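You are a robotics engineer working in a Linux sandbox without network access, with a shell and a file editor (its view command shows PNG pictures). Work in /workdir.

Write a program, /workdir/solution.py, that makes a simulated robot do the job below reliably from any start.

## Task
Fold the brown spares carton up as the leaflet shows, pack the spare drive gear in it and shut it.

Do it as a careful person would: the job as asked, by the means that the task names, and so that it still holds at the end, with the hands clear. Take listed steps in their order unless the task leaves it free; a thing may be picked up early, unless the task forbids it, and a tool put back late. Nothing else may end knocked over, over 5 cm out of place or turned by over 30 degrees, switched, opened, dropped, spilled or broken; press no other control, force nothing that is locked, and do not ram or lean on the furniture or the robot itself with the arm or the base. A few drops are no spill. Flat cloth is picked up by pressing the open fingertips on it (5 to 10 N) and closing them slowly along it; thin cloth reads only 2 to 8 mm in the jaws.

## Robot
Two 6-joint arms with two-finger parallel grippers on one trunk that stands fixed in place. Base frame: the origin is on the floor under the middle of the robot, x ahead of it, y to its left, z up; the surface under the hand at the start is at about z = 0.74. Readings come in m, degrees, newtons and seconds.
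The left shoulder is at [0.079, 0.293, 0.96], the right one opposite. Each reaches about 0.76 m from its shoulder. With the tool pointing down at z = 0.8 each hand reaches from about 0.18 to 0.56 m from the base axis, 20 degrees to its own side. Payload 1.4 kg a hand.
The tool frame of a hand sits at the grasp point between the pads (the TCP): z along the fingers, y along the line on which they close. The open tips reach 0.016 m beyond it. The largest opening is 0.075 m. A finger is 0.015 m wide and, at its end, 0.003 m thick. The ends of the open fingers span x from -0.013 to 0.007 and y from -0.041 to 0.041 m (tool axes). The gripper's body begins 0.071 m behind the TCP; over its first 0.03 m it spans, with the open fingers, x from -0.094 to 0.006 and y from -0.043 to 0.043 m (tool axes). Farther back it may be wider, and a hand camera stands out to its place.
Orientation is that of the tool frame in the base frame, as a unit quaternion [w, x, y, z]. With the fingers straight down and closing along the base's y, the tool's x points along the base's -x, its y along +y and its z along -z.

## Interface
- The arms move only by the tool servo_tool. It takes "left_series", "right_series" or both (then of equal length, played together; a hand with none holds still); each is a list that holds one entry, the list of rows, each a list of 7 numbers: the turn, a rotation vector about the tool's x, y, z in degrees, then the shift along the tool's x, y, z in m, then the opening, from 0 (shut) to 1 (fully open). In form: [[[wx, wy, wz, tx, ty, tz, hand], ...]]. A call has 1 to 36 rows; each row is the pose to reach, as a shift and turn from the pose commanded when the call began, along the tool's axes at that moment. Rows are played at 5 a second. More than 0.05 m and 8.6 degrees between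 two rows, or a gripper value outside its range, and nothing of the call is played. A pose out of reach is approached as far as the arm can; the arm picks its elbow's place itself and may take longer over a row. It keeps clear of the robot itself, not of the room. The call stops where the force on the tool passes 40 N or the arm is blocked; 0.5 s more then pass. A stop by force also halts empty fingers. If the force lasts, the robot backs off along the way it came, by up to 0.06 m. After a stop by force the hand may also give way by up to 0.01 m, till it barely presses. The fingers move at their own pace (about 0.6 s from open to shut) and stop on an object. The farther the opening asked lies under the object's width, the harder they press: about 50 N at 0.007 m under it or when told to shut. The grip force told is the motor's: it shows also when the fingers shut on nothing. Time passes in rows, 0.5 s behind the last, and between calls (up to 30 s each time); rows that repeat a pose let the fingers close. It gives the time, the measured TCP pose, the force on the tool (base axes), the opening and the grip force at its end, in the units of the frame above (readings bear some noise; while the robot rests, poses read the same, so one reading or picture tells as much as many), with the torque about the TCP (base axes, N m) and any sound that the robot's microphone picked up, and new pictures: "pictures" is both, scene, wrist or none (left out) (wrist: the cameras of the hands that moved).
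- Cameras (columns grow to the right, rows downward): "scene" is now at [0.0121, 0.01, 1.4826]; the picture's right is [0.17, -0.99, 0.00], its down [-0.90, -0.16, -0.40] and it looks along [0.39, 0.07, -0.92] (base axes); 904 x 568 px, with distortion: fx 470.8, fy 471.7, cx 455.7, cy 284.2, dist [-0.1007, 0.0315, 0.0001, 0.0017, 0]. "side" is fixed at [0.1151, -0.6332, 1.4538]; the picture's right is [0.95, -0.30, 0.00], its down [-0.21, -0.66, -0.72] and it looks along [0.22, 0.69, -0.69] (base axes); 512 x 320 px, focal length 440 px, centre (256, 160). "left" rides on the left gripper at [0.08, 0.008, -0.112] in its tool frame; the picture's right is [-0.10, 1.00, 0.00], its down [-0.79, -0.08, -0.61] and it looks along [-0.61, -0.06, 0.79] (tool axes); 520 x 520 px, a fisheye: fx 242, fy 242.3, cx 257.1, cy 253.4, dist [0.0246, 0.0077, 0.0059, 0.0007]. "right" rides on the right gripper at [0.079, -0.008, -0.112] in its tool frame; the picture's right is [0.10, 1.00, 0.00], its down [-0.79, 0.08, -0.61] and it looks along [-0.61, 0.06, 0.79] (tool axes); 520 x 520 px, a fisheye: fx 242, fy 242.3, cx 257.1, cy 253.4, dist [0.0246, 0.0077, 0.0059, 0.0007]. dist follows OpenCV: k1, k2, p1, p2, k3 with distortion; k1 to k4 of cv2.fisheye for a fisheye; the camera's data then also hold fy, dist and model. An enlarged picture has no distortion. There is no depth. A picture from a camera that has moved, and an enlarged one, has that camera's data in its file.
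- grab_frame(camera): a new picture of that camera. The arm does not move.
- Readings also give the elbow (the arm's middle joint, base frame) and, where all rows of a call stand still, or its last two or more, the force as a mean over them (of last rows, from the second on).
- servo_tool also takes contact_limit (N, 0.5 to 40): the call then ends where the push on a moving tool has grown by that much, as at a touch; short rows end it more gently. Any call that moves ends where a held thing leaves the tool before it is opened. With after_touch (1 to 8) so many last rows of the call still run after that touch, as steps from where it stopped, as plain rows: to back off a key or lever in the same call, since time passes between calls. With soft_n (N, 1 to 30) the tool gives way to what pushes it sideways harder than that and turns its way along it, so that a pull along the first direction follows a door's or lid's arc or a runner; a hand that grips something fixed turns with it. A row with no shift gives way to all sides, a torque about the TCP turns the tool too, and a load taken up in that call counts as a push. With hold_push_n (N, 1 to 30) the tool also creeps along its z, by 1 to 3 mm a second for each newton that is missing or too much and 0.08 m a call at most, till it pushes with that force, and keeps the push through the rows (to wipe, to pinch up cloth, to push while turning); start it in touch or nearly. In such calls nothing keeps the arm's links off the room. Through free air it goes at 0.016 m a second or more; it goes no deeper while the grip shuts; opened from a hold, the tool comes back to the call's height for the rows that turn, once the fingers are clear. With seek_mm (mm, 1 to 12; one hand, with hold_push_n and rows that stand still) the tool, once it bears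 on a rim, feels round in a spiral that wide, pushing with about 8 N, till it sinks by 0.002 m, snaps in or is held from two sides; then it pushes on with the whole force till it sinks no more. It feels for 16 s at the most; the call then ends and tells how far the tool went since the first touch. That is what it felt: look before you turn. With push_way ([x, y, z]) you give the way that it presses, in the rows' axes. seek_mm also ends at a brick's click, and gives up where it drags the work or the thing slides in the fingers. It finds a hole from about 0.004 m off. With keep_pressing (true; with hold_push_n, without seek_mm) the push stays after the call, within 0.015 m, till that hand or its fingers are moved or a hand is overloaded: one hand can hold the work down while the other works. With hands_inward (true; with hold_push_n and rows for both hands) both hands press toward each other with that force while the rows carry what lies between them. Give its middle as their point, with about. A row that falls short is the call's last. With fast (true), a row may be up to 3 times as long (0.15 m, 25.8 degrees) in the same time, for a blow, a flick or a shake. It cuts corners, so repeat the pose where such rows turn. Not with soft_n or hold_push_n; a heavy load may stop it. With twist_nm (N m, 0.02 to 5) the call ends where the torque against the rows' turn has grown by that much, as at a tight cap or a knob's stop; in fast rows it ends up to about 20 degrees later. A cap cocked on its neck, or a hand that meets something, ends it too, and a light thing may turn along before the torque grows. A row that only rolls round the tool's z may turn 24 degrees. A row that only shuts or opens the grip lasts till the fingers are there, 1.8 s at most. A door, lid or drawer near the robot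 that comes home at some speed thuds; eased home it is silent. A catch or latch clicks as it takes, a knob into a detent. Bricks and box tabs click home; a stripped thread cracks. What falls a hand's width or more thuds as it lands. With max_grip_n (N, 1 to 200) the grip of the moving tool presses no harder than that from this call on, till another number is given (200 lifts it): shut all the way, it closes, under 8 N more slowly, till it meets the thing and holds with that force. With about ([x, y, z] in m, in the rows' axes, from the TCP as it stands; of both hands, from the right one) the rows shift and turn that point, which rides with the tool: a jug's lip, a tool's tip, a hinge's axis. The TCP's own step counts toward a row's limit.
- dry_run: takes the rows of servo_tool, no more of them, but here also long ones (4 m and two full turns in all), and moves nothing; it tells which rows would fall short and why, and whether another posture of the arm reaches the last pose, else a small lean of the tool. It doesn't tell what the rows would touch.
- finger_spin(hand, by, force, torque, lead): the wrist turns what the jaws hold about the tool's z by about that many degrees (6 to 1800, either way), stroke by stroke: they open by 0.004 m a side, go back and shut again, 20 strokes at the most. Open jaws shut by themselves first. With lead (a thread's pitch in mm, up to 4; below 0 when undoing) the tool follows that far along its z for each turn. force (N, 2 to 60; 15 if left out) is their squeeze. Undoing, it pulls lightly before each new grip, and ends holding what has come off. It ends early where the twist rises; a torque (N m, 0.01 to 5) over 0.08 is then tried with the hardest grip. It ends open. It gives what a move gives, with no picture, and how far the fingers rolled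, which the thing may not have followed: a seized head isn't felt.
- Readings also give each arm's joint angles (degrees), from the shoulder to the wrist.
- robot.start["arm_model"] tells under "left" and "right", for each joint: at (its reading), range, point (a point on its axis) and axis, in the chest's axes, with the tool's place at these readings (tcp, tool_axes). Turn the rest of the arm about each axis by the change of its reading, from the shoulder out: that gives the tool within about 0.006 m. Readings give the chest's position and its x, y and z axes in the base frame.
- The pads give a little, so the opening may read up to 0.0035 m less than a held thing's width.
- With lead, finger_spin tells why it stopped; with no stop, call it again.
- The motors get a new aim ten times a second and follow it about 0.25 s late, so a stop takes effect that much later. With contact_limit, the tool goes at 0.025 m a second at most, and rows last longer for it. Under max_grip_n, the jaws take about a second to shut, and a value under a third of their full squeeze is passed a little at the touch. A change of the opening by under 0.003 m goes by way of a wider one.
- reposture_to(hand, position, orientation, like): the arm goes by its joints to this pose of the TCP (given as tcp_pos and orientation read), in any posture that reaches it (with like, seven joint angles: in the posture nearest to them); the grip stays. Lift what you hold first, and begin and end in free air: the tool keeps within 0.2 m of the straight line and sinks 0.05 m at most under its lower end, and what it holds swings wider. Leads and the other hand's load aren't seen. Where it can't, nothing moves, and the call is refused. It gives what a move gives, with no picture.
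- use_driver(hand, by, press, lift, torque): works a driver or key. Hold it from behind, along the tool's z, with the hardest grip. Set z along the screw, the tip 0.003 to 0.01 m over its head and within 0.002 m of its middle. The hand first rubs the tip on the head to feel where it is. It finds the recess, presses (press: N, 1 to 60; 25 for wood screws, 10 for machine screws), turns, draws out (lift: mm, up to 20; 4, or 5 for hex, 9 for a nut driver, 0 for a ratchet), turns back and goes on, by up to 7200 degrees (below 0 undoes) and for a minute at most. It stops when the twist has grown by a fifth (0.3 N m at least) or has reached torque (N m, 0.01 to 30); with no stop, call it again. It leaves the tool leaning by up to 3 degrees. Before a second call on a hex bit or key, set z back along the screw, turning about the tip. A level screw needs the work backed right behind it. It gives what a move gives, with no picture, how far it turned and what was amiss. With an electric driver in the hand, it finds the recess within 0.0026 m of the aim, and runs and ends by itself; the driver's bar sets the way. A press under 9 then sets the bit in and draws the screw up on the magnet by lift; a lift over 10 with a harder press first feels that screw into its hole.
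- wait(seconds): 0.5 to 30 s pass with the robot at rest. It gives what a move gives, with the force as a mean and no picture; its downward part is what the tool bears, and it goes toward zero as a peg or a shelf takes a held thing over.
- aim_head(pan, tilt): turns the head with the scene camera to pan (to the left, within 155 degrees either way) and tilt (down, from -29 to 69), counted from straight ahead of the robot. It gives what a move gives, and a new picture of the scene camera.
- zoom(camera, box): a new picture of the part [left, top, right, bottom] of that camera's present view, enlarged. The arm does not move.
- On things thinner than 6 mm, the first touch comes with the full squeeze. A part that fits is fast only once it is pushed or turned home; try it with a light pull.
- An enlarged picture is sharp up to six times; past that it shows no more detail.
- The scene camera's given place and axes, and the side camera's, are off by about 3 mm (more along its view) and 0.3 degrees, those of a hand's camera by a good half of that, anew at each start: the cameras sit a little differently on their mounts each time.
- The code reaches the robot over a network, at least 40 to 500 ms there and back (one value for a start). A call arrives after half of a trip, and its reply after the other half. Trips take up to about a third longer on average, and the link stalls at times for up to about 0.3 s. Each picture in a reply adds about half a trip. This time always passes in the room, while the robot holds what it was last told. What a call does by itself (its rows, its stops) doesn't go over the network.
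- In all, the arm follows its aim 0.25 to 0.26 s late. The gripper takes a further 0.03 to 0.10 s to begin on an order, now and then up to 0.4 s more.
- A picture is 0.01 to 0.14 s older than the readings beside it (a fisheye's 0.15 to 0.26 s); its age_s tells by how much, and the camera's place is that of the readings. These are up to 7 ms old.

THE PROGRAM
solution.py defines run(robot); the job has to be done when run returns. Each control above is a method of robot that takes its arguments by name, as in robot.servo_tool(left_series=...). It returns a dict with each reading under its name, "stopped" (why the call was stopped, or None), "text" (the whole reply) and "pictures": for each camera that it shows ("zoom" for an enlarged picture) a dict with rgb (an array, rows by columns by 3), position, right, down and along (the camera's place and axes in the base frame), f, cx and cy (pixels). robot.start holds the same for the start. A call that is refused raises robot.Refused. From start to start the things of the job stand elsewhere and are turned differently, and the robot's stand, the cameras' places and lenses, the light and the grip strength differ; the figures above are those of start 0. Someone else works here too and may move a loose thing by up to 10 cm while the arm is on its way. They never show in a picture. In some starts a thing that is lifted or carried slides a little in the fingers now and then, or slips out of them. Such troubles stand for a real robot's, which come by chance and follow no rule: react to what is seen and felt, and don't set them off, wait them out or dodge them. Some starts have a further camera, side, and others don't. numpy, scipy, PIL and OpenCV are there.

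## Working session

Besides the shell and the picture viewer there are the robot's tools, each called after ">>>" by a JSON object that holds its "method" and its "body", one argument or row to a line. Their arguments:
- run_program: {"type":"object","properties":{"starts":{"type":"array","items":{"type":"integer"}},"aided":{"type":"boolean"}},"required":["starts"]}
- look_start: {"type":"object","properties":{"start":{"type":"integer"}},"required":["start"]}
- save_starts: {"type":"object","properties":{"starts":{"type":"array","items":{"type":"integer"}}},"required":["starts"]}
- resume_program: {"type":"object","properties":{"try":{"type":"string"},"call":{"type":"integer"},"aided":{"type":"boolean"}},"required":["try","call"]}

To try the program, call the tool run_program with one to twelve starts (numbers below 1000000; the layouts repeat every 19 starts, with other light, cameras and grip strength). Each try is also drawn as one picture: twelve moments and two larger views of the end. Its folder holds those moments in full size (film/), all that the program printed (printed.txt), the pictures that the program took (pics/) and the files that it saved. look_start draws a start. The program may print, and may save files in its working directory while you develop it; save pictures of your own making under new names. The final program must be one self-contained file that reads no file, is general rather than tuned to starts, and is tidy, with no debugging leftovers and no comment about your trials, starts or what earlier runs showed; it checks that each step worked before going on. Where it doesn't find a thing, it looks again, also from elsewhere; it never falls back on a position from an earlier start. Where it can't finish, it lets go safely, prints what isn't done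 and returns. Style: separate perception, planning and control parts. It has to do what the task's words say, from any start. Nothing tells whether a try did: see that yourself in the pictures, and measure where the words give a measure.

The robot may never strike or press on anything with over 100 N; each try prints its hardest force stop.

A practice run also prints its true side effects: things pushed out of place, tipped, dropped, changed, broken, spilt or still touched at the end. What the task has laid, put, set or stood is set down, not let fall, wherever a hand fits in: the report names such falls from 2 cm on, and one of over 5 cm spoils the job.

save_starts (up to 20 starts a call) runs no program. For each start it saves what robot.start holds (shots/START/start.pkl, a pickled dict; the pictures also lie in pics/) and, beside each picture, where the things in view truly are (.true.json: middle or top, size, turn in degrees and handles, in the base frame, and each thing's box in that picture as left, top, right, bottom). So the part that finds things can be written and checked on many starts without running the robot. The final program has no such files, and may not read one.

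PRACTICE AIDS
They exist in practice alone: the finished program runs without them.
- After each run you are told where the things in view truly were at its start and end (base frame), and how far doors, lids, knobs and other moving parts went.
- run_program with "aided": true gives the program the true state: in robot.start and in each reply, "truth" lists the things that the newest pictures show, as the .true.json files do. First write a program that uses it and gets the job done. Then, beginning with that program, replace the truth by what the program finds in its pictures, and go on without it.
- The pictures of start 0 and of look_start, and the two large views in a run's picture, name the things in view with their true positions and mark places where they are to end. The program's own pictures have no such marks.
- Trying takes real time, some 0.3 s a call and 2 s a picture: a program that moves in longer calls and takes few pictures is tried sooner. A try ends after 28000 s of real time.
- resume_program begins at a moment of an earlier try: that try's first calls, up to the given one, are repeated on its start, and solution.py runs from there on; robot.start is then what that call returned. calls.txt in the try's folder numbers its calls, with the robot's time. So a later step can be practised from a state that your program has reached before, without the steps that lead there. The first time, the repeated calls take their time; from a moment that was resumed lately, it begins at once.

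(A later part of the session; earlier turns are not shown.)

```bash
cd /workdir; ls; wc -l src/*.py; cat build.sh; ls dev
```

```text
build.sh
dev
geo.py
mont.py
ov.py
pics
prof.py
runs
shots
solution.py
src
src_046
src_049
src_051
start0
state
top.py
  189 src/a_geometry.py
  358 src/b_perception.py
  387 src/c_control.py
  487 src/d_planning.py
  545 src/e_job.py
   80 src/z_harness.py
    1 src/zz_exp.py
 2047 total
#!/bin/sh
cd /workdir; cat src/a_geometry.py src/b_perception.py src/c_control.py src/d_planning.py src/e_job.py src/z_harness.py src/zz_exp.py > solution.py; python -c "exec(open('solution.py').read())"
an1.py
an2.py
an3.py
an4.py
an5.py
chk.py
e1.py
e2.py
e3.py
e4.py
e5.py
e6.py
e7.py
e8.py
e9.py
fits.pkl
guard.py
lg.py
lg2.py
lib0.py
m1.py
m2.py
m3.py
model.py
off.py
sim.py
t1.py
t10.py
t11.py
t12.py
t13.py
t14.py
t15.py
t16.py
t17.py
t18.py
t19.py
t2.py
t20.py
t21.py
t22.py
t23.py
t24.py
t25.py
t26.py
t27.py
t28.py
t29.py
t3.py
t30.py
t31.py
t32.py
t33.py
t34.py
t35.py
t4.py
t5.py
t6.py
t7.py
t8.py
t9.py
```

```bash
cd /workdir; cat src/a_geometry.py
```

```text
"""Fold a mailer carton up from its flat blank, pack a gear in it and shut it.

Lengths are in mm, angles in degrees, forces in N; poses are 4 x 4 matrices.
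The carton's own axes: origin under the middle of its floor, y towards the lid,
x across, z up.  The parts: geometry, perception, control, planning, the job.
"""
from collections import namedtuple
from contextlib import suppress
from itertools import count, product

import cv2
import numpy as np
from scipy.optimize import least_squares
from scipy.spatial.transform import Rotation

# ================================================================== geometry

X, Y, Z = np.eye(3)
TABLE = 740.0
CHEST_EDGE = 140.0, 960.0
CARD = 3.0
OPEN = 75.0
GEAR_HEIGHT, GEAR_RADIUS, HUB = 38.0, 29.5, 28.0


class Trouble(Exception):
    """A step of the job could not be done."""


class Slipped(Trouble):
    """What the fingers held has left them."""


class OutOfReach(Trouble):
    """A hand cannot get where it is needed."""


def require(condition, trouble):
    if not condition:
        raise Trouble(trouble)


def unit(vector):
    return vector / np.linalg.norm(vector, axis=-1, keepdims=True)


def cos_sin(angle):
    return np.cos(np.radians(angle)), np.sin(np.radians(angle))


def wrapped(angle):
    return (angle + 180) % 360 - 180


def rotation(vector):
    return cv2.Rodrigues(np.radians(np.asarray(vector, float)))[0]


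def rotation_vector(matrix):
    return Rotation.from_matrix(matrix).as_rotvec(degrees=True)


def pose_of(axes=np.eye(3), place=(0, 0, 0)):
    pose = np.eye(4)
    pose[:3, :3], pose[:3, 3] = axes, place
    return pose


def turn_about(point, vector, shift=0.0):
    axes = rotation(vector)
    return pose_of(axes, point - axes @ point + shift)


def carried(pose, points):
    return np.asarray(points, float) @ pose[:3, :3].T + pose[:3, 3]


def difference(pose, base):
    """The shift and turn, in base axes, that lead from base to pose."""
    return np.r_[pose[:3, 3] - base[:3, 3], rotation_vector(pose[:3, :3] @ base[:3, :3].T)]


def nudged(pose, step):
    return pose_of(rotation(step[3:]) @ pose[:3, :3], pose[:3, 3] + step[:3])


Panel = namedtuple('Panel', 'parent way crease outline')


def design_panels():
    """The blank: each panel's parent, the way it extends from it, its crease and outline."""
    def both_halves(half):
        return half + [(-x, y) for x, y in reversed(half)]

    panels = {
        'floor': (None, Y, 0, both_halves([(76.5, -61.5), (76.5, 61.5)])),
        'front wall': ('floor', -Y, 61.5, both_halves([(77.5, -116.6), (77.5, -61.5)])),
        'wall top': ('front wall', -Y, 116.6, both_halves([(73.5, -123.4), (73.5, -116.6)])),
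        'inner wall': ('wall top', -Y, 123.4, both_halves([(70.5, -175.5), (73.5, -123.4)])),
        'back wall': ('floor', Y, 61.5, both_halves([(76.5, 61.5), (76.5, 116.6)])),
        'lid': ('back wall', Y, 116.6, both_halves([(72.3, 116.6), (72.3, 229.6)])),
        'flap': ('lid', Y, 229.6, both_halves([(67.5, 229.6), (56.5, 275.3)])),
    }
    side = [(76.5, -58.2), (131.5, -58.2), (131.5, 58.2), (76.5, 58.2)]
    ear = [(79, 58.2), (130, 58.2), (130, 97.5), (120, 117.3), (79, 117.3)]
    wing = [(72, 122.5), (81, 124), (91, 130), (100, 140.5), (109, 154.5), (119, 173),
            (119, 203.5), (72, 222)]
    for s in (1, -1):
        panels['side', s] = ('floor', s * X, 76.5, np.multiply(side, (s, 1)))
        panels['front ear', s] = (('side', s), -Y, 58.2, np.multiply(ear, (s, -1)))
        panels['back ear', s] = (('side', s), Y, 58.2, np.multiply(ear, (s, 1)))
        panels['wing', s] = ('lid', s * X, 72.0, np.multiply(wing, (s, 1)))
    for name, (parent, way, crease, outline) in panels.items():
        outline = np.array(outline, float)
        if cv2.contourArea(outline.astype('f'), oriented=True) < 0:
            outline = outline[::-1]
        panels[name] = Panel(parent, way, crease, outline)
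    return panels


PANELS = design_panels()


def lineage(name):
    return [] if name == 'floor' else lineage(PANELS[name].parent) + [name]


def sides_of(outline):
    """Start, direction, length and outward normal of each side of an outline."""
    run = np.roll(outline, -1, 0) - outline
    way = unit(run)
    return outline, way, np.linalg.norm(run, axis=1), way[:, ::-1] * (1, -1)


def within(outline, points, margin=0.0):
    start, _, _, normal = sides_of(outline)
    return (points[..., :2] @ normal.T - (start * normal).sum(1)).max(-1) < margin


def cut_edge(name, spacing=4.0):
    """Points along the cut edges of a panel, with their outward normals."""
    points, normals = [], []
    for start, way, length, normal in zip(*sides_of(PANELS[name].outline)):
        number = max(1, round((length - 2) / spacing))
        points += [start + way * (1 + (length - 2) * (i + .5) / number) for i in range(number)]
        normals += [normal] * number
    points, normals = np.array(points), np.array(normals)
    keep = np.ones(len(points), bool)
    for other, panel in PANELS.items():
        if panel.parent == name or other == PANELS[name].parent:
            keep &= ~within(panel.outline, points, 1.5)
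    if name == 'inner wall':
        tab = (normals[:, 1] < -.9) & (np.abs(np.abs(points[:, 0]) - 41.5) < 16.5)
        points[tab, 1] -= 2.8
    return np.c_[points, 0 * keep][keep], np.c_[normals, 0 * keep][keep]


CUT_EDGES = {name: cut_edge(name) for name in PANELS}


class Carton:
    """Where the carton lies (x, y, yaw) and how far each crease is folded."""

    def __init__(self, place, folds=None):
        self.place = np.array(place, float)
        self.folds = dict(folds or dict.fromkeys(PANELS, 0.0))

    def copy(self, folds=()):
        return Carton(self.place, {**self.folds, **dict(folds)})

    @property
    def pose(self):
        return pose_of(rotation(Z * self.place[2]), (*self.place[:2], TABLE))

    def panel_poses(self, base=None):
        """For each panel, the pose that takes its points from the flat blank to where they are."""
        poses = {None: self.pose if base is None else base}
        for name, panel in PANELS.items():
            point, axis = self.crease(name)
            poses[name] = poses[panel.parent] @ turn_about(point, axis * self.folds[name])
        del poses[None]
        return poses

    @staticmethod
    def crease(name):
        panel = PANELS[name]
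        return panel.way * panel.crease + Z * CARD / 2, np.cross(panel.way, Z)
```

```bash
cd /workdir; cat src/d_planning.py
```

```text
# ================================================================== planning

TIP = 15.5
FRICTION = .45
FRONT_CREASES = ['front wall', 'wall top', 'inner wall']
LID_CREASES = ['back wall', 'lid', 'flap', ('wing', 1), ('wing', -1)]
SPRUNG = {'front wall': 51, 'wall top': 25, 'inner wall': 72}
LOCKED = {'front wall': 90, 'wall top': 83, 'inner wall': 97,
          **{(kind, s): 89 for kind in ('side', 'front ear') for s in (1, -1)}}
SHUT = {'back wall': 89, 'lid': 88, 'flap': 88}


def attitude(camera, lean=(0, 0)):
    """A hand's axes: its camera towards this bearing, its wrist leaning so far to x and y."""
    up = unit(np.r_[np.tan(np.radians(lean)), 1])
    axis = np.cross(Z, up)
    tilt = np.degrees(np.arccos(up[2])) / max(np.linalg.norm(axis), 1e-9)
    return rotation(axis * tilt) @ rotation(Z * camera) @ np.diag([1.0, -1, -1])


def looking(eye, target, bearing):
    """The pose of a camera at eye that looks at target, the picture's top towards bearing."""
    along = unit(target - eye)
    right = unit(np.cross(along, np.r_[cos_sin(bearing), 0]))
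    return pose_of(np.c_[right, np.cross(along, right), along], eye)


class Site:
    """The carton's axes as the plans use them: x always towards the robot.

    With the lid on the robot's left these are mirrored, and the arms swap parts.
    """

    def __init__(self, carton):
        self.near = 1 if cos_sin(carton.place[2])[0] < 0 else -1
        self.pose = carton.pose @ np.diag([self.near, 1, 1, 1])

    def named(self, name):
        """The carton's name for a panel that is named by its side in the site."""
        return name if isinstance(name, str) else (name[0], name[1] * self.near)

    def hand(self, pose):
        return self.pose @ pose @ np.diag([1, self.near, 1, 1])

    def aim(self, tip, axes, width, finger=None, force=(0, 0, 0), rows=1):
        """The aim that has a fingertip's lowest pad corner at tip.

        finger says to which side that finger lies; without it tip is between the two.
        """
        side = 0 if finger is None else np.sign(axes[:, 1] @ finger)
        corner = .5 - 5 * np.clip(axes[2, 0] / .1, -1, 1)
        pose = self.hand(pose_of(axes, tip - axes @ (corner, side * width / 2, TIP)))
        force = self.pose[:3, :3] @ force
        return Aim(pose, width, np.r_[force, np.cross(carried(self.pose, tip) - pose[:3, 3], force)], rows)

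    def local(self, point):
        return carried(np.linalg.inv(self.pose), point)


def panel_pose(name, folds):
    """Where a panel is in the site's axes with these creases folded."""
    return Carton((0, 0, 0), {**dict.fromkeys(PANELS, 0), **folds}).panel_poses(np.eye(4))[name]


def raised(aim, height, width=None):
    return Aim(nudged(aim.pose, np.r_[Z * height, 0, 0, 0]), aim.width if width is None else width)


def drawn_back(aim, height):
    """The aim raised by this height, leaning half as far as the hand does."""
    way = Z - aim.pose[:3, 2]
    return Aim(nudged(aim.pose, np.r_[way * height / way[2], 0, 0, 0]), aim.width)


def ways_out(aim):
    """Aims that take a hand up and out of the work, the gentlest first."""
    up = raised(aim, 75)
    upright = 25 * np.cross(aim.pose[:3, 2], -Z)
    others = [np.r_[0, 0, 0, upright], np.r_[40 * X, upright], np.r_[-40 * X, 0, 0, 0]]
    return [drawn_back(aim, 80), up] + [Aim(nudged(up.pose, step), aim.width) for step in others] + [aim]


def lowest_tip(pose, width):
    corners = [(x, y * (width / 2 + thick), TIP) for x in (-4.5, 5.5) for y in (1, -1) for thick in (0, 2)]
    corners = carried(pose, corners)
    return corners[corners[:, 2].argmin()]


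def parking(arm):
    axes = attitude(180 + 45 * arm.side, (0, 0))
    return Aim(pose_of(axes, (270, 430 * arm.side, TABLE + 170)), OPEN)


def towards_base(arm, point):
    way = arm.points[0] - point
    return np.degrees(np.arctan2(way[1], way[0]))


def hovering_aim(arm, place, turn, least_lean):
    """The most upright open hand at this place, leaning towards its base as far as needed."""
    bearing = towards_base(arm, place)
    for lean in np.arange(least_lean, 46, 5):
        aim = Aim(pose_of(attitude(bearing + turn, lean * np.array(cos_sin(bearing))), place), OPEN)
        if is_possible(arm, aim):
            return aim
    return None


def is_possible(arm, aim):
    """Whether the arm reaches the aim at ease and clear of the robot's body."""
    joints = arm.joints_for(aim)
    return arm.margin(joints) > 5 and joints[2] > 30 and arm.nearest(joints, aim.width) > BODY


def first_postures(carton, arms):
    """Two postures in which the hands' cameras see the blank, wherever it lies."""
    middle = carried(carton.pose, Y * 50)
    postures = []
    for turn, lean in ((70, 0), (-70, 15)):
        aims = {}
        for arm in arms:
            for away in range(140, 400, 40):
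                tip = np.array([np.clip(middle[0], 300, 350), middle[1] + arm.side * away, TABLE + 120])
                aims[arm] = hovering_aim(arm, tip, turn * arm.side, lean)
                if aims[arm]:
                    break
        postures.append({arm: aim for arm, aim in aims.items() if aim})
    return postures


def work_postures(site, front, back):
    """Postures over the blank that are like those in which the hands will fold it."""
    return [{back: site.aim((x, y + 30, 90), attitude(camera - 15, lean), OPEN),
             front: site.aim((x, -y, 90), attitude(15 - camera, np.multiply(lean, (1, -1))), OPEN)}
            for x, y, camera, lean in ((-30, 120, 145, (-10, 10)), (0, 130, 90, (0, 0)), (30, 110, 0, (5, 20)),
                                       (-60, 100, 90, (-12, 25)), (20, 120, -40, (-15, 15)))]


# Places on the blank's flat middle where the front and the back hand can drag it.
DRAG_SPOTS = [[(x, y) for y in ys for x in (0, 35, -35, -60)] for ys in ((-125, -75), (165, 135))]


def drag_aim(place, spot, stance, press=0.0, way=(0, 0)):
    """The aim that presses shut fingertips on the blank and pulls it this way against its friction."""
    site, (camera, *lean) = Site(Carton(place)), stance
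    force = press * np.r_[FRICTION * site.pose[:2, :2].T @ way, -1]
    return site.aim((*spot, CARD - SINK * press), attitude(camera, lean), 0, None, force, 2)


def drag_plan(place, goal, arms):
    """How the front and the back arm drag the blank towards the goal: its places, the spots, the stances."""
    step = np.r_[goal[:2] - place[:2], wrapped(goal[2] - place[2])]
    travel = np.linalg.norm(step[:2]) + 3 * abs(step[2])
    leans = ((0, 0), (-12, 0), (10, 5), (-22, 0), (20, 10), (30, 20))

    def stance_at(arm, at, spot, camera):
        options = [(camera, x, y * np.sign(spot[1])) for x, y in leans]
        return next((stance for stance in options if all(
            is_possible(arm, raised(drag_aim(at, spot, stance), height)) for height in (0, 85))), None)

    def part_of(arm, spots, places):
        for spot, camera in product(spots, (0, 180)):
            ends = [stance_at(arm, at, spot, camera) for at in (places[0], places[-1])]
            if all(ends):
                return spot, np.linspace(*ends, len(places))
        return None

    for length in min(1.1 * travel + 3, 220) * np.array([1, .6, .3]):
        places = np.linspace(place, place + step * length / travel, 2 + int(length / 50))
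        plan = {arm: part_of(arm, spots, places) for arm, spots in zip(arms, DRAG_SPOTS)}
        if all(plan.values()):
            return places, plan
    raise Trouble('the blank lies where the hands cannot take it')


class Hinge:
    """A place along a crease, in the site's axes, for fingers that fold its panel."""

    def __init__(self, point, way, up=Z):
        self.point, self.way, self.up = np.array(point, float), way, up

    def axes(self, angle):
        """The way along the panel and the way that it is folded on, at this angle."""
        cos, sin = cos_sin(angle)
        return cos * self.way + sin * self.up, cos * self.up - sin * self.way

    def outside(self, angle, radius, clear=0.0):
        along, onward = self.axes(angle)
        return self.point + along * radius - onward * (CARD / 2 + clear)


class Pinch:
    """One hand starts a fold on the table.

    One fingertip presses the card down behind the crease, the other pad takes the
    panel by its edge, and the hand tilts about the first.
    """

    CLEAR = 9
    LEVEL = -3.8
    PRESS = 23

    def __init__(self, site, hinge, span, behind, camera):
        self.site, self.hinge, self.span, self.behind, self.camera = site, hinge, span + behind, behind, camera

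    def at(self, tilt, gap, press=0.0, rows=1):
        way = self.hinge.way
        axes = rotation(np.cross(way, Z) * tilt) @ attitude(self.camera)
        heel = self.hinge.point - way * (self.behind + 3) + Z * (CARD / 2 - SINK * press)
        return self.site.aim(heel, axes, gap + 6, -way, -Z * press, rows)._replace(width=gap)

    def touching(self):
        return self.at(-2.4, self.span + self.CLEAR)

    def pressing(self):
        return self.at(self.LEVEL, self.span + self.CLEAR, self.PRESS, 3)

    def shut(self, gap, tilts):
        return [self.at(tilt, gap, self.PRESS)._replace(width=gap - 9) for tilt in tilts]

    def release(self, tilt, gap):
        return [self.at(tilt, gap + 3, 6, 2), raised(self.at(tilt, gap + self.CLEAR), 3),
                raised(self.at(tilt / 2, OPEN), 14), raised(self.touching(), 85, OPEN)]


class Scoop:
    """The stroke with which one pad takes a half-raised panel by its edge and bends it over."""

    def __init__(self, site, hinge, length, moment, axes, width=40):
        self.site, self.hinge, self.length, self.moment = site, hinge, length, moment
        self.axes, self.width = axes, width

    def at(self, angle, overlap, share=1.0, clear=0.0):
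        """The pad reaches so far past the panel's edge; once the panel is upright, its tip bears on it."""
        along, onward = self.hinge.axes(angle)
        if angle < 90:
            tip = self.hinge.outside(angle, self.length) - Z * overlap + self.hinge.way * (clear - overlap / 20)
            force = self.moment / self.length * onward - np.interp(angle, (30, 70), (4, 0)) * along
        else:
            tip = self.hinge.outside(angle, self.length - overlap, clear)
            force = self.moment / (self.length - overlap) * onward
        return self.site.aim(tip, self.axes, self.width, self.hinge.way, share * force)

    def overlap(self, rest):
        return min(18, self.length * cos_sin(rest)[1] - 3)

    def ready(self, rest):
        return self.at(rest, self.overlap(rest), 0, 10)

    def bend(self, rest, top):
        first = self.overlap(rest)
        angles = np.linspace(rest, top, round((top - rest) / 11))
        return ([self.at(rest, first, .3), self.at(rest, first)]
                + [self.at(angle, np.interp(angle, (55, 85), (first, 18))) for angle in angles])

    def release(self, top):
        path = [self.at(angle, 18, 0) for angle in np.linspace(top - 10, 55, 6)]
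        return path + [raised(path[-1], 70)]


class Clamp:
    """A panel's edge between the pads; the hand turns with it and steadies the panel that it hangs on.

    On the flat blank the fingertips are at tip, the wrist lies towards back and the camera towards camera.
    """

    def __init__(self, site, name, folds, tip, back, camera):
        self.site, self.name, self.folds = site, name, folds
        self.back = np.r_[back, 0]
        across = np.cross(Z, self.back)
        across *= np.sign(across[:2] @ camera)
        self.pose = pose_of(np.c_[across, np.cross(across, self.back), -self.back],
                            np.r_[tip, CARD / 2] + self.back * TIP)

    def at(self, angle, width, out=0.0):
        local = nudged(self.pose, np.r_[self.back * out, 0, 0, 0])
        return Aim(self.site.hand(panel_pose(self.name, {**self.folds, self.name: angle}) @ local), width)

    def turn(self, start, stop):
        return [self.at(angle, 0) for angle in np.linspace(start, stop, 2 + int(abs(stop - start) / 7.4))[1:]]


def ear_clamp(site, s, end, outward):
    """The grip on an ear's top edge, the hand's camera looking out along the ear or back along it."""
    cos, sin = cos_sin(15 if outward else 0)
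    return Clamp(site, ('front ear' if end < 0 else 'back ear', s), {('side', s): 88},
                 (s * 109, end * (106 if outward else 101)), (s * cos, end * sin), (0, end if outward else -end))


def wing_clamp(site, s, folds, outward):
    """The grip on a wing's upper edge, the hand's camera looking out along the wing or back along it."""
    cos, sin = cos_sin(10 if s > 0 else 3)
    return Clamp(site, ('wing', s), folds, (s * 107, 192), (s * sin, cos), (s if outward else -s, 0))


def flap_clamp(site, folds):
    cos, sin = cos_sin(28)
    return Clamp(site, 'flap', folds, (20, 253), (sin, cos), (1, 0))


def wall_grip(site, width, height=30.0, lean=0.0):
    """The grip on the finished front wall, by which the tray is held and moved."""
    return site.aim((10, -58.1, height), attitude(0, (lean, 0)), width)


def length_of(name):
    panel = PANELS[name]
    return (panel.outline @ panel.way[:2]).max() - panel.crease


def hinge_of(name, folds):
    panel = PANELS[name]
    pose = panel_pose(panel.parent, folds)
    return Hinge(carried(pose, Carton.crease(name)[0] + X * 10), pose[:3, :3] @ panel.way, pose[:3, 2])


class Push:
    """Shut fingers push on the outside of the panels at the front (end -1) or at the back (end 1).

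    The hand leans outward, so that the back of its upper finger is a ramp for a panel's edge.
    """

    def __init__(self, site, end):
        self.site, self.end = site, end

    def at(self, corner, lean, force=(0, 0)):
        """The aim that has the outer corner of the upper fingertip there."""
        cos, sin = cos_sin(lean)
        return self.site.aim(corner - 3 * np.array([0, -self.end * cos, sin]), attitude(0, (0, self.end * lean)),
                             0, -self.end * Y, (0, -self.end * force[0], force[1]), 2)

    def under(self, name, folds, overlap, lean, push, clear=0.0):
        """The fingers reach so far past the far edge of a panel."""
        hinge, angle, length = hinge_of(name, folds), folds[name], length_of(name)
        along, onward = hinge.axes(angle)
        cos, sin = cos_sin(lean - np.interp(overlap, (27, 60), (10.5, 17)))
        ramp = np.array([0, self.end * sin, cos])
        if ramp @ onward > 0:
            corner = hinge.outside(angle, length) - overlap * ramp
            onward = unit(np.array([0, -self.end * cos, sin]) + onward / 2)
        else:
            corner = hinge.outside(angle, length - overlap)
        return self.at(corner + self.end * Y * clear, lean, (-self.end * push * onward[1], push * onward[2]))

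    def on_face(self, name, folds, radius, lean, push, extra=(0, 0), clear=0.0):
        """The upper fingertip bears on a panel so far from its crease, with an extra force inward and up."""
        hinge = hinge_of(name, folds)
        force = push * hinge.axes(folds[name])[1]
        return self.at(hinge.outside(folds[name], radius, clear), lean,
                       np.add((-self.end * force[1], force[2]), extra))

    def lift(self, wall, name, folds, push, flex):
        """Get under the raised last panel and carry it up until the wall stands; the creases flex so much."""
        edge = hinge_of(name, folds).outside(folds[name], length_of(name))[2]
        first, start = np.clip((edge - 7.5) / .77, 5, 14), folds[wall]
        path = [self.under(name, folds, first, 50, 0, 16), self.under(name, folds, first, 50, push)]
        for angle in np.linspace(start + 8, 90, 11):
            bent = {other: folds[other] + turn * min(1, (angle - start) / 16) for other, turn in flex.items()}
            path.append(self.under(name, {**folds, **bent, wall: angle}, np.interp(angle, (8, 40), (first, 14)),
                                   np.interp(angle, (45, 90), (50, 38)), push))
        return path

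    def ease_off(self, wall, name, folds):
        """Let the wall spring back onto the fingers, and leave it."""
        return [self.under(name, {**folds, wall: angle}, 14, 45, 0, clear)
                for angle, clear in ((80, 0), (65, 0), (50, 0), (48, 50))]


class Roll:
    """One hand stands the front wall up and rolls the inner wall over the ears.

    The inner finger turns the inner wall while the outer one keeps the front wall upright.
    """

    def __init__(self, site):
        self.site = site

    def at(self, y, z, width, force=(0, 0), lean=0.0, finger=Y):
        """The aim that has a pad's corner there, with a force inward and up."""
        return self.site.aim((10, y, z), attitude(0, (0, -lean)), width, finger, (0, *force), 2)

    def from_flat(self, folds):
        """Lift by the inner wall, turn it in, and reach one finger back over the front wall."""
        push = Push(self.site, -1)
        path = push.lift('front wall', 'inner wall', folds, 3.5, {'inner wall': 12})
        path += [push.under('inner wall', {'front wall': 90, 'inner wall': angle}, 14, lean, 4)
                 for angle, lean in ((45, 30), (58, 20), (70, 10), (82, 0))]
        return path + [self.at(-24, 70, width, (1.5, -4)) for width in (12, 24, 36, 48, 60, 64)]

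    def from_sprung(self):
        """Stand a front wall that has sprung back up again with the outer pad."""
        hinge, rest = hinge_of('front wall', {}), SPRUNG['front wall']
        steps = [(rest, 0, 30), (rest, 0, 8)] + [(angle, 3.5, 0) for angle in np.linspace(rest, 88, 6)]
        path = [self.at(*hinge.outside(angle, 47, clear)[1:], OPEN, push * hinge.axes(angle)[1][1:], 47, -Y)
                for angle, push, clear in steps]
        return path + [self.at(-64, 50, width, (3.5, 0), lean, -Y) for lean, width in ((30, 62), (14, 50), (0, 44))]

    def down(self, below):
        """The rest of the way from so high, until the fingers pinch the doubled wall."""
        return [self.at(y, z, width, force) for y, z, width, force in (
            (-23, 58, 60, (1.5, -4)), (-25, 46, 48, (0, -4)), (-30, 36, 36, (0, -4)), (-35, 28, 30, (0, -5)),
            (-42, 25, 22, (0, -3)), (-48, 24, 14, (0, 0))) if z < below] + [wall_grip(self.site, 0, 24)._replace(rows=6)]


class Closing:
    """The lid's way down: the back hand pushes the lid, the front hand steers its flap in."""

    REACH = 53

    def __init__(self, site, folds):
        self.behind, self.before, self.folds = Push(site, 1), Push(site, -1), folds

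    def lid(self, angle, push=0.0, extra=(0, 0)):
        return self.behind.on_face('lid', {'back wall': 90, 'lid': angle}, self.REACH, 42, push, extra)

    def flap(self, lid, angle, push, radius=33, clear=0.0):
        return self.before.on_face('flap', {'back wall': 90, 'lid': lid, 'flap': angle}, radius, 45, push, clear=clear)

    def wall_up(self):
        """Reach far under the lid and raise the back wall by it."""
        wall, slack, overlap = self.folds['back wall'], self.folds['lid'], length_of('lid') - self.REACH
        path = [self.behind.under('lid', self.folds, reach, 55, push, clear)
                for reach, push, clear in ((14, 0, 38), (overlap, 0, 16), (overlap, 1, 0))]
        return path + [self.behind.under('lid', {'back wall': rise, 'lid': slack + 8}, overlap, lean, 2)
                       for rise, lean in np.linspace((wall, 57), (90, 45), 8)[1:]]

    def wings_in(self):
        """Tip the lid until its wings are between the sides."""
        angles = [angle for angle in range(18, 49, 6) if angle > self.folds['lid'] + 10]
        return [self.lid(angle, 3.6, (1, -1)) for angle in angles + [54]] + [self.lid(54, 0, (1.2, -4))]

    def to_flap(self):
        return [self.flap(54, self.folds['flap'], 0, clear=clear) for clear in (22, 3)]

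    def tuck(self):
        """Paths for the front and the back hand that bend the flap in and lower its edge behind the wall."""
        steps = [(56, self.folds['flap'] + 8, 3, 33, (1.2, -3))]
        steps += [(56, angle, 5.2, 33, (5.5, -3)) for angle in (87, 99, 110)]
        steps += [(lid, 108, 5.2, radius, (5.5, -4.5)) for lid, radius in ((63, 30), (69, 25), (75, 17))]
        return ([self.flap(*step[:4])._replace(rows=4) for step in steps],
                [self.lid(step[0], 0, step[4])._replace(rows=4) for step in steps])

    def home(self):
        return [self.lid(angle, 0, (2.5, -3.5))._replace(rows=3) for angle in (79, 84, 88)]


def gear_aim(spot, height, bearing, lean, width):
    """The pads on the gear's hub, with the gear's underside so high over the table."""
    axes = attitude(bearing, lean * np.array(cos_sin(bearing)))
    return Aim(pose_of(axes, np.r_[spot, TABLE + height + 28.5] - axes @ (-2, 0, 6)), width)


def carrying_heights(carton, spots):
    """How high the gear must be at each spot for it and the hand to clear the carton."""
    points = np.concatenate([carried(pose, np.c_[side, 0 * side[:, 0]])
                             for name, pose in carton.panel_poses().items()
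                             for side in np.linspace(PANELS[name].outline, np.roll(PANELS[name].outline, 1, 0), 12)])
    away = np.linalg.norm(spots[:, None] - points[:, :2], axis=2)
    return np.maximum((points[:, 2] - TABLE + np.interp(away, (70, 71, 125, 126), (20, -75, -75, -999))).max(1), 14)


def gear_plan(arm, carton, spot, goal):
    """The hand's bearing and lean at the gear, and the path on which it carries the gear over the goal."""
    number = 2 + int(np.linalg.norm(goal - spot) / 20)
    spots = np.linspace(spot, goal, number)
    heights = carrying_heights(carton, spots)
    for lean in range(0, 41, 5):
        for turn in (0, 30, -30, 60, -60):
            bearing = 180 + wrapped(towards_base(arm, np.r_[spot, 0]) + turn - 180)
            path = [gear_aim(*step, lean, 0) for step in zip(spots, heights, np.linspace(bearing, 180, number))]
            ends = [gear_aim(at, height, way, lean, 55) for at, way in ((spot, bearing), (goal, 180)) for height in (0, 90)]
            if all(is_possible(arm, aim) for aim in ends + path[::2]):
                return bearing, lean, path
    raise Trouble('the gear is out of reach')


def is_in_the_way(spot):
    """Whether the gear stands where the carton is folded or the hands work."""
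    return spot[0] < np.interp(abs(spot[1]), (150, 195), (505, 465))


def free_spot(view):
    """A bare place on the table, beyond the hands' work, for the gear to wait."""
    around = np.c_[np.transpose(cos_sin(np.arange(0, 360, 15))), np.zeros(24)] * np.reshape((15, 40, 60), (3, 1, 1))
    spots = np.array([(490, y) for y in (310, 270, 350, 230)], float)
    bare = [sampled(view.table, view.project(around + (*spot, TABLE))).mean() for spot in spots]
    return spots[np.argmax(np.minimum(bare, .95))]
```

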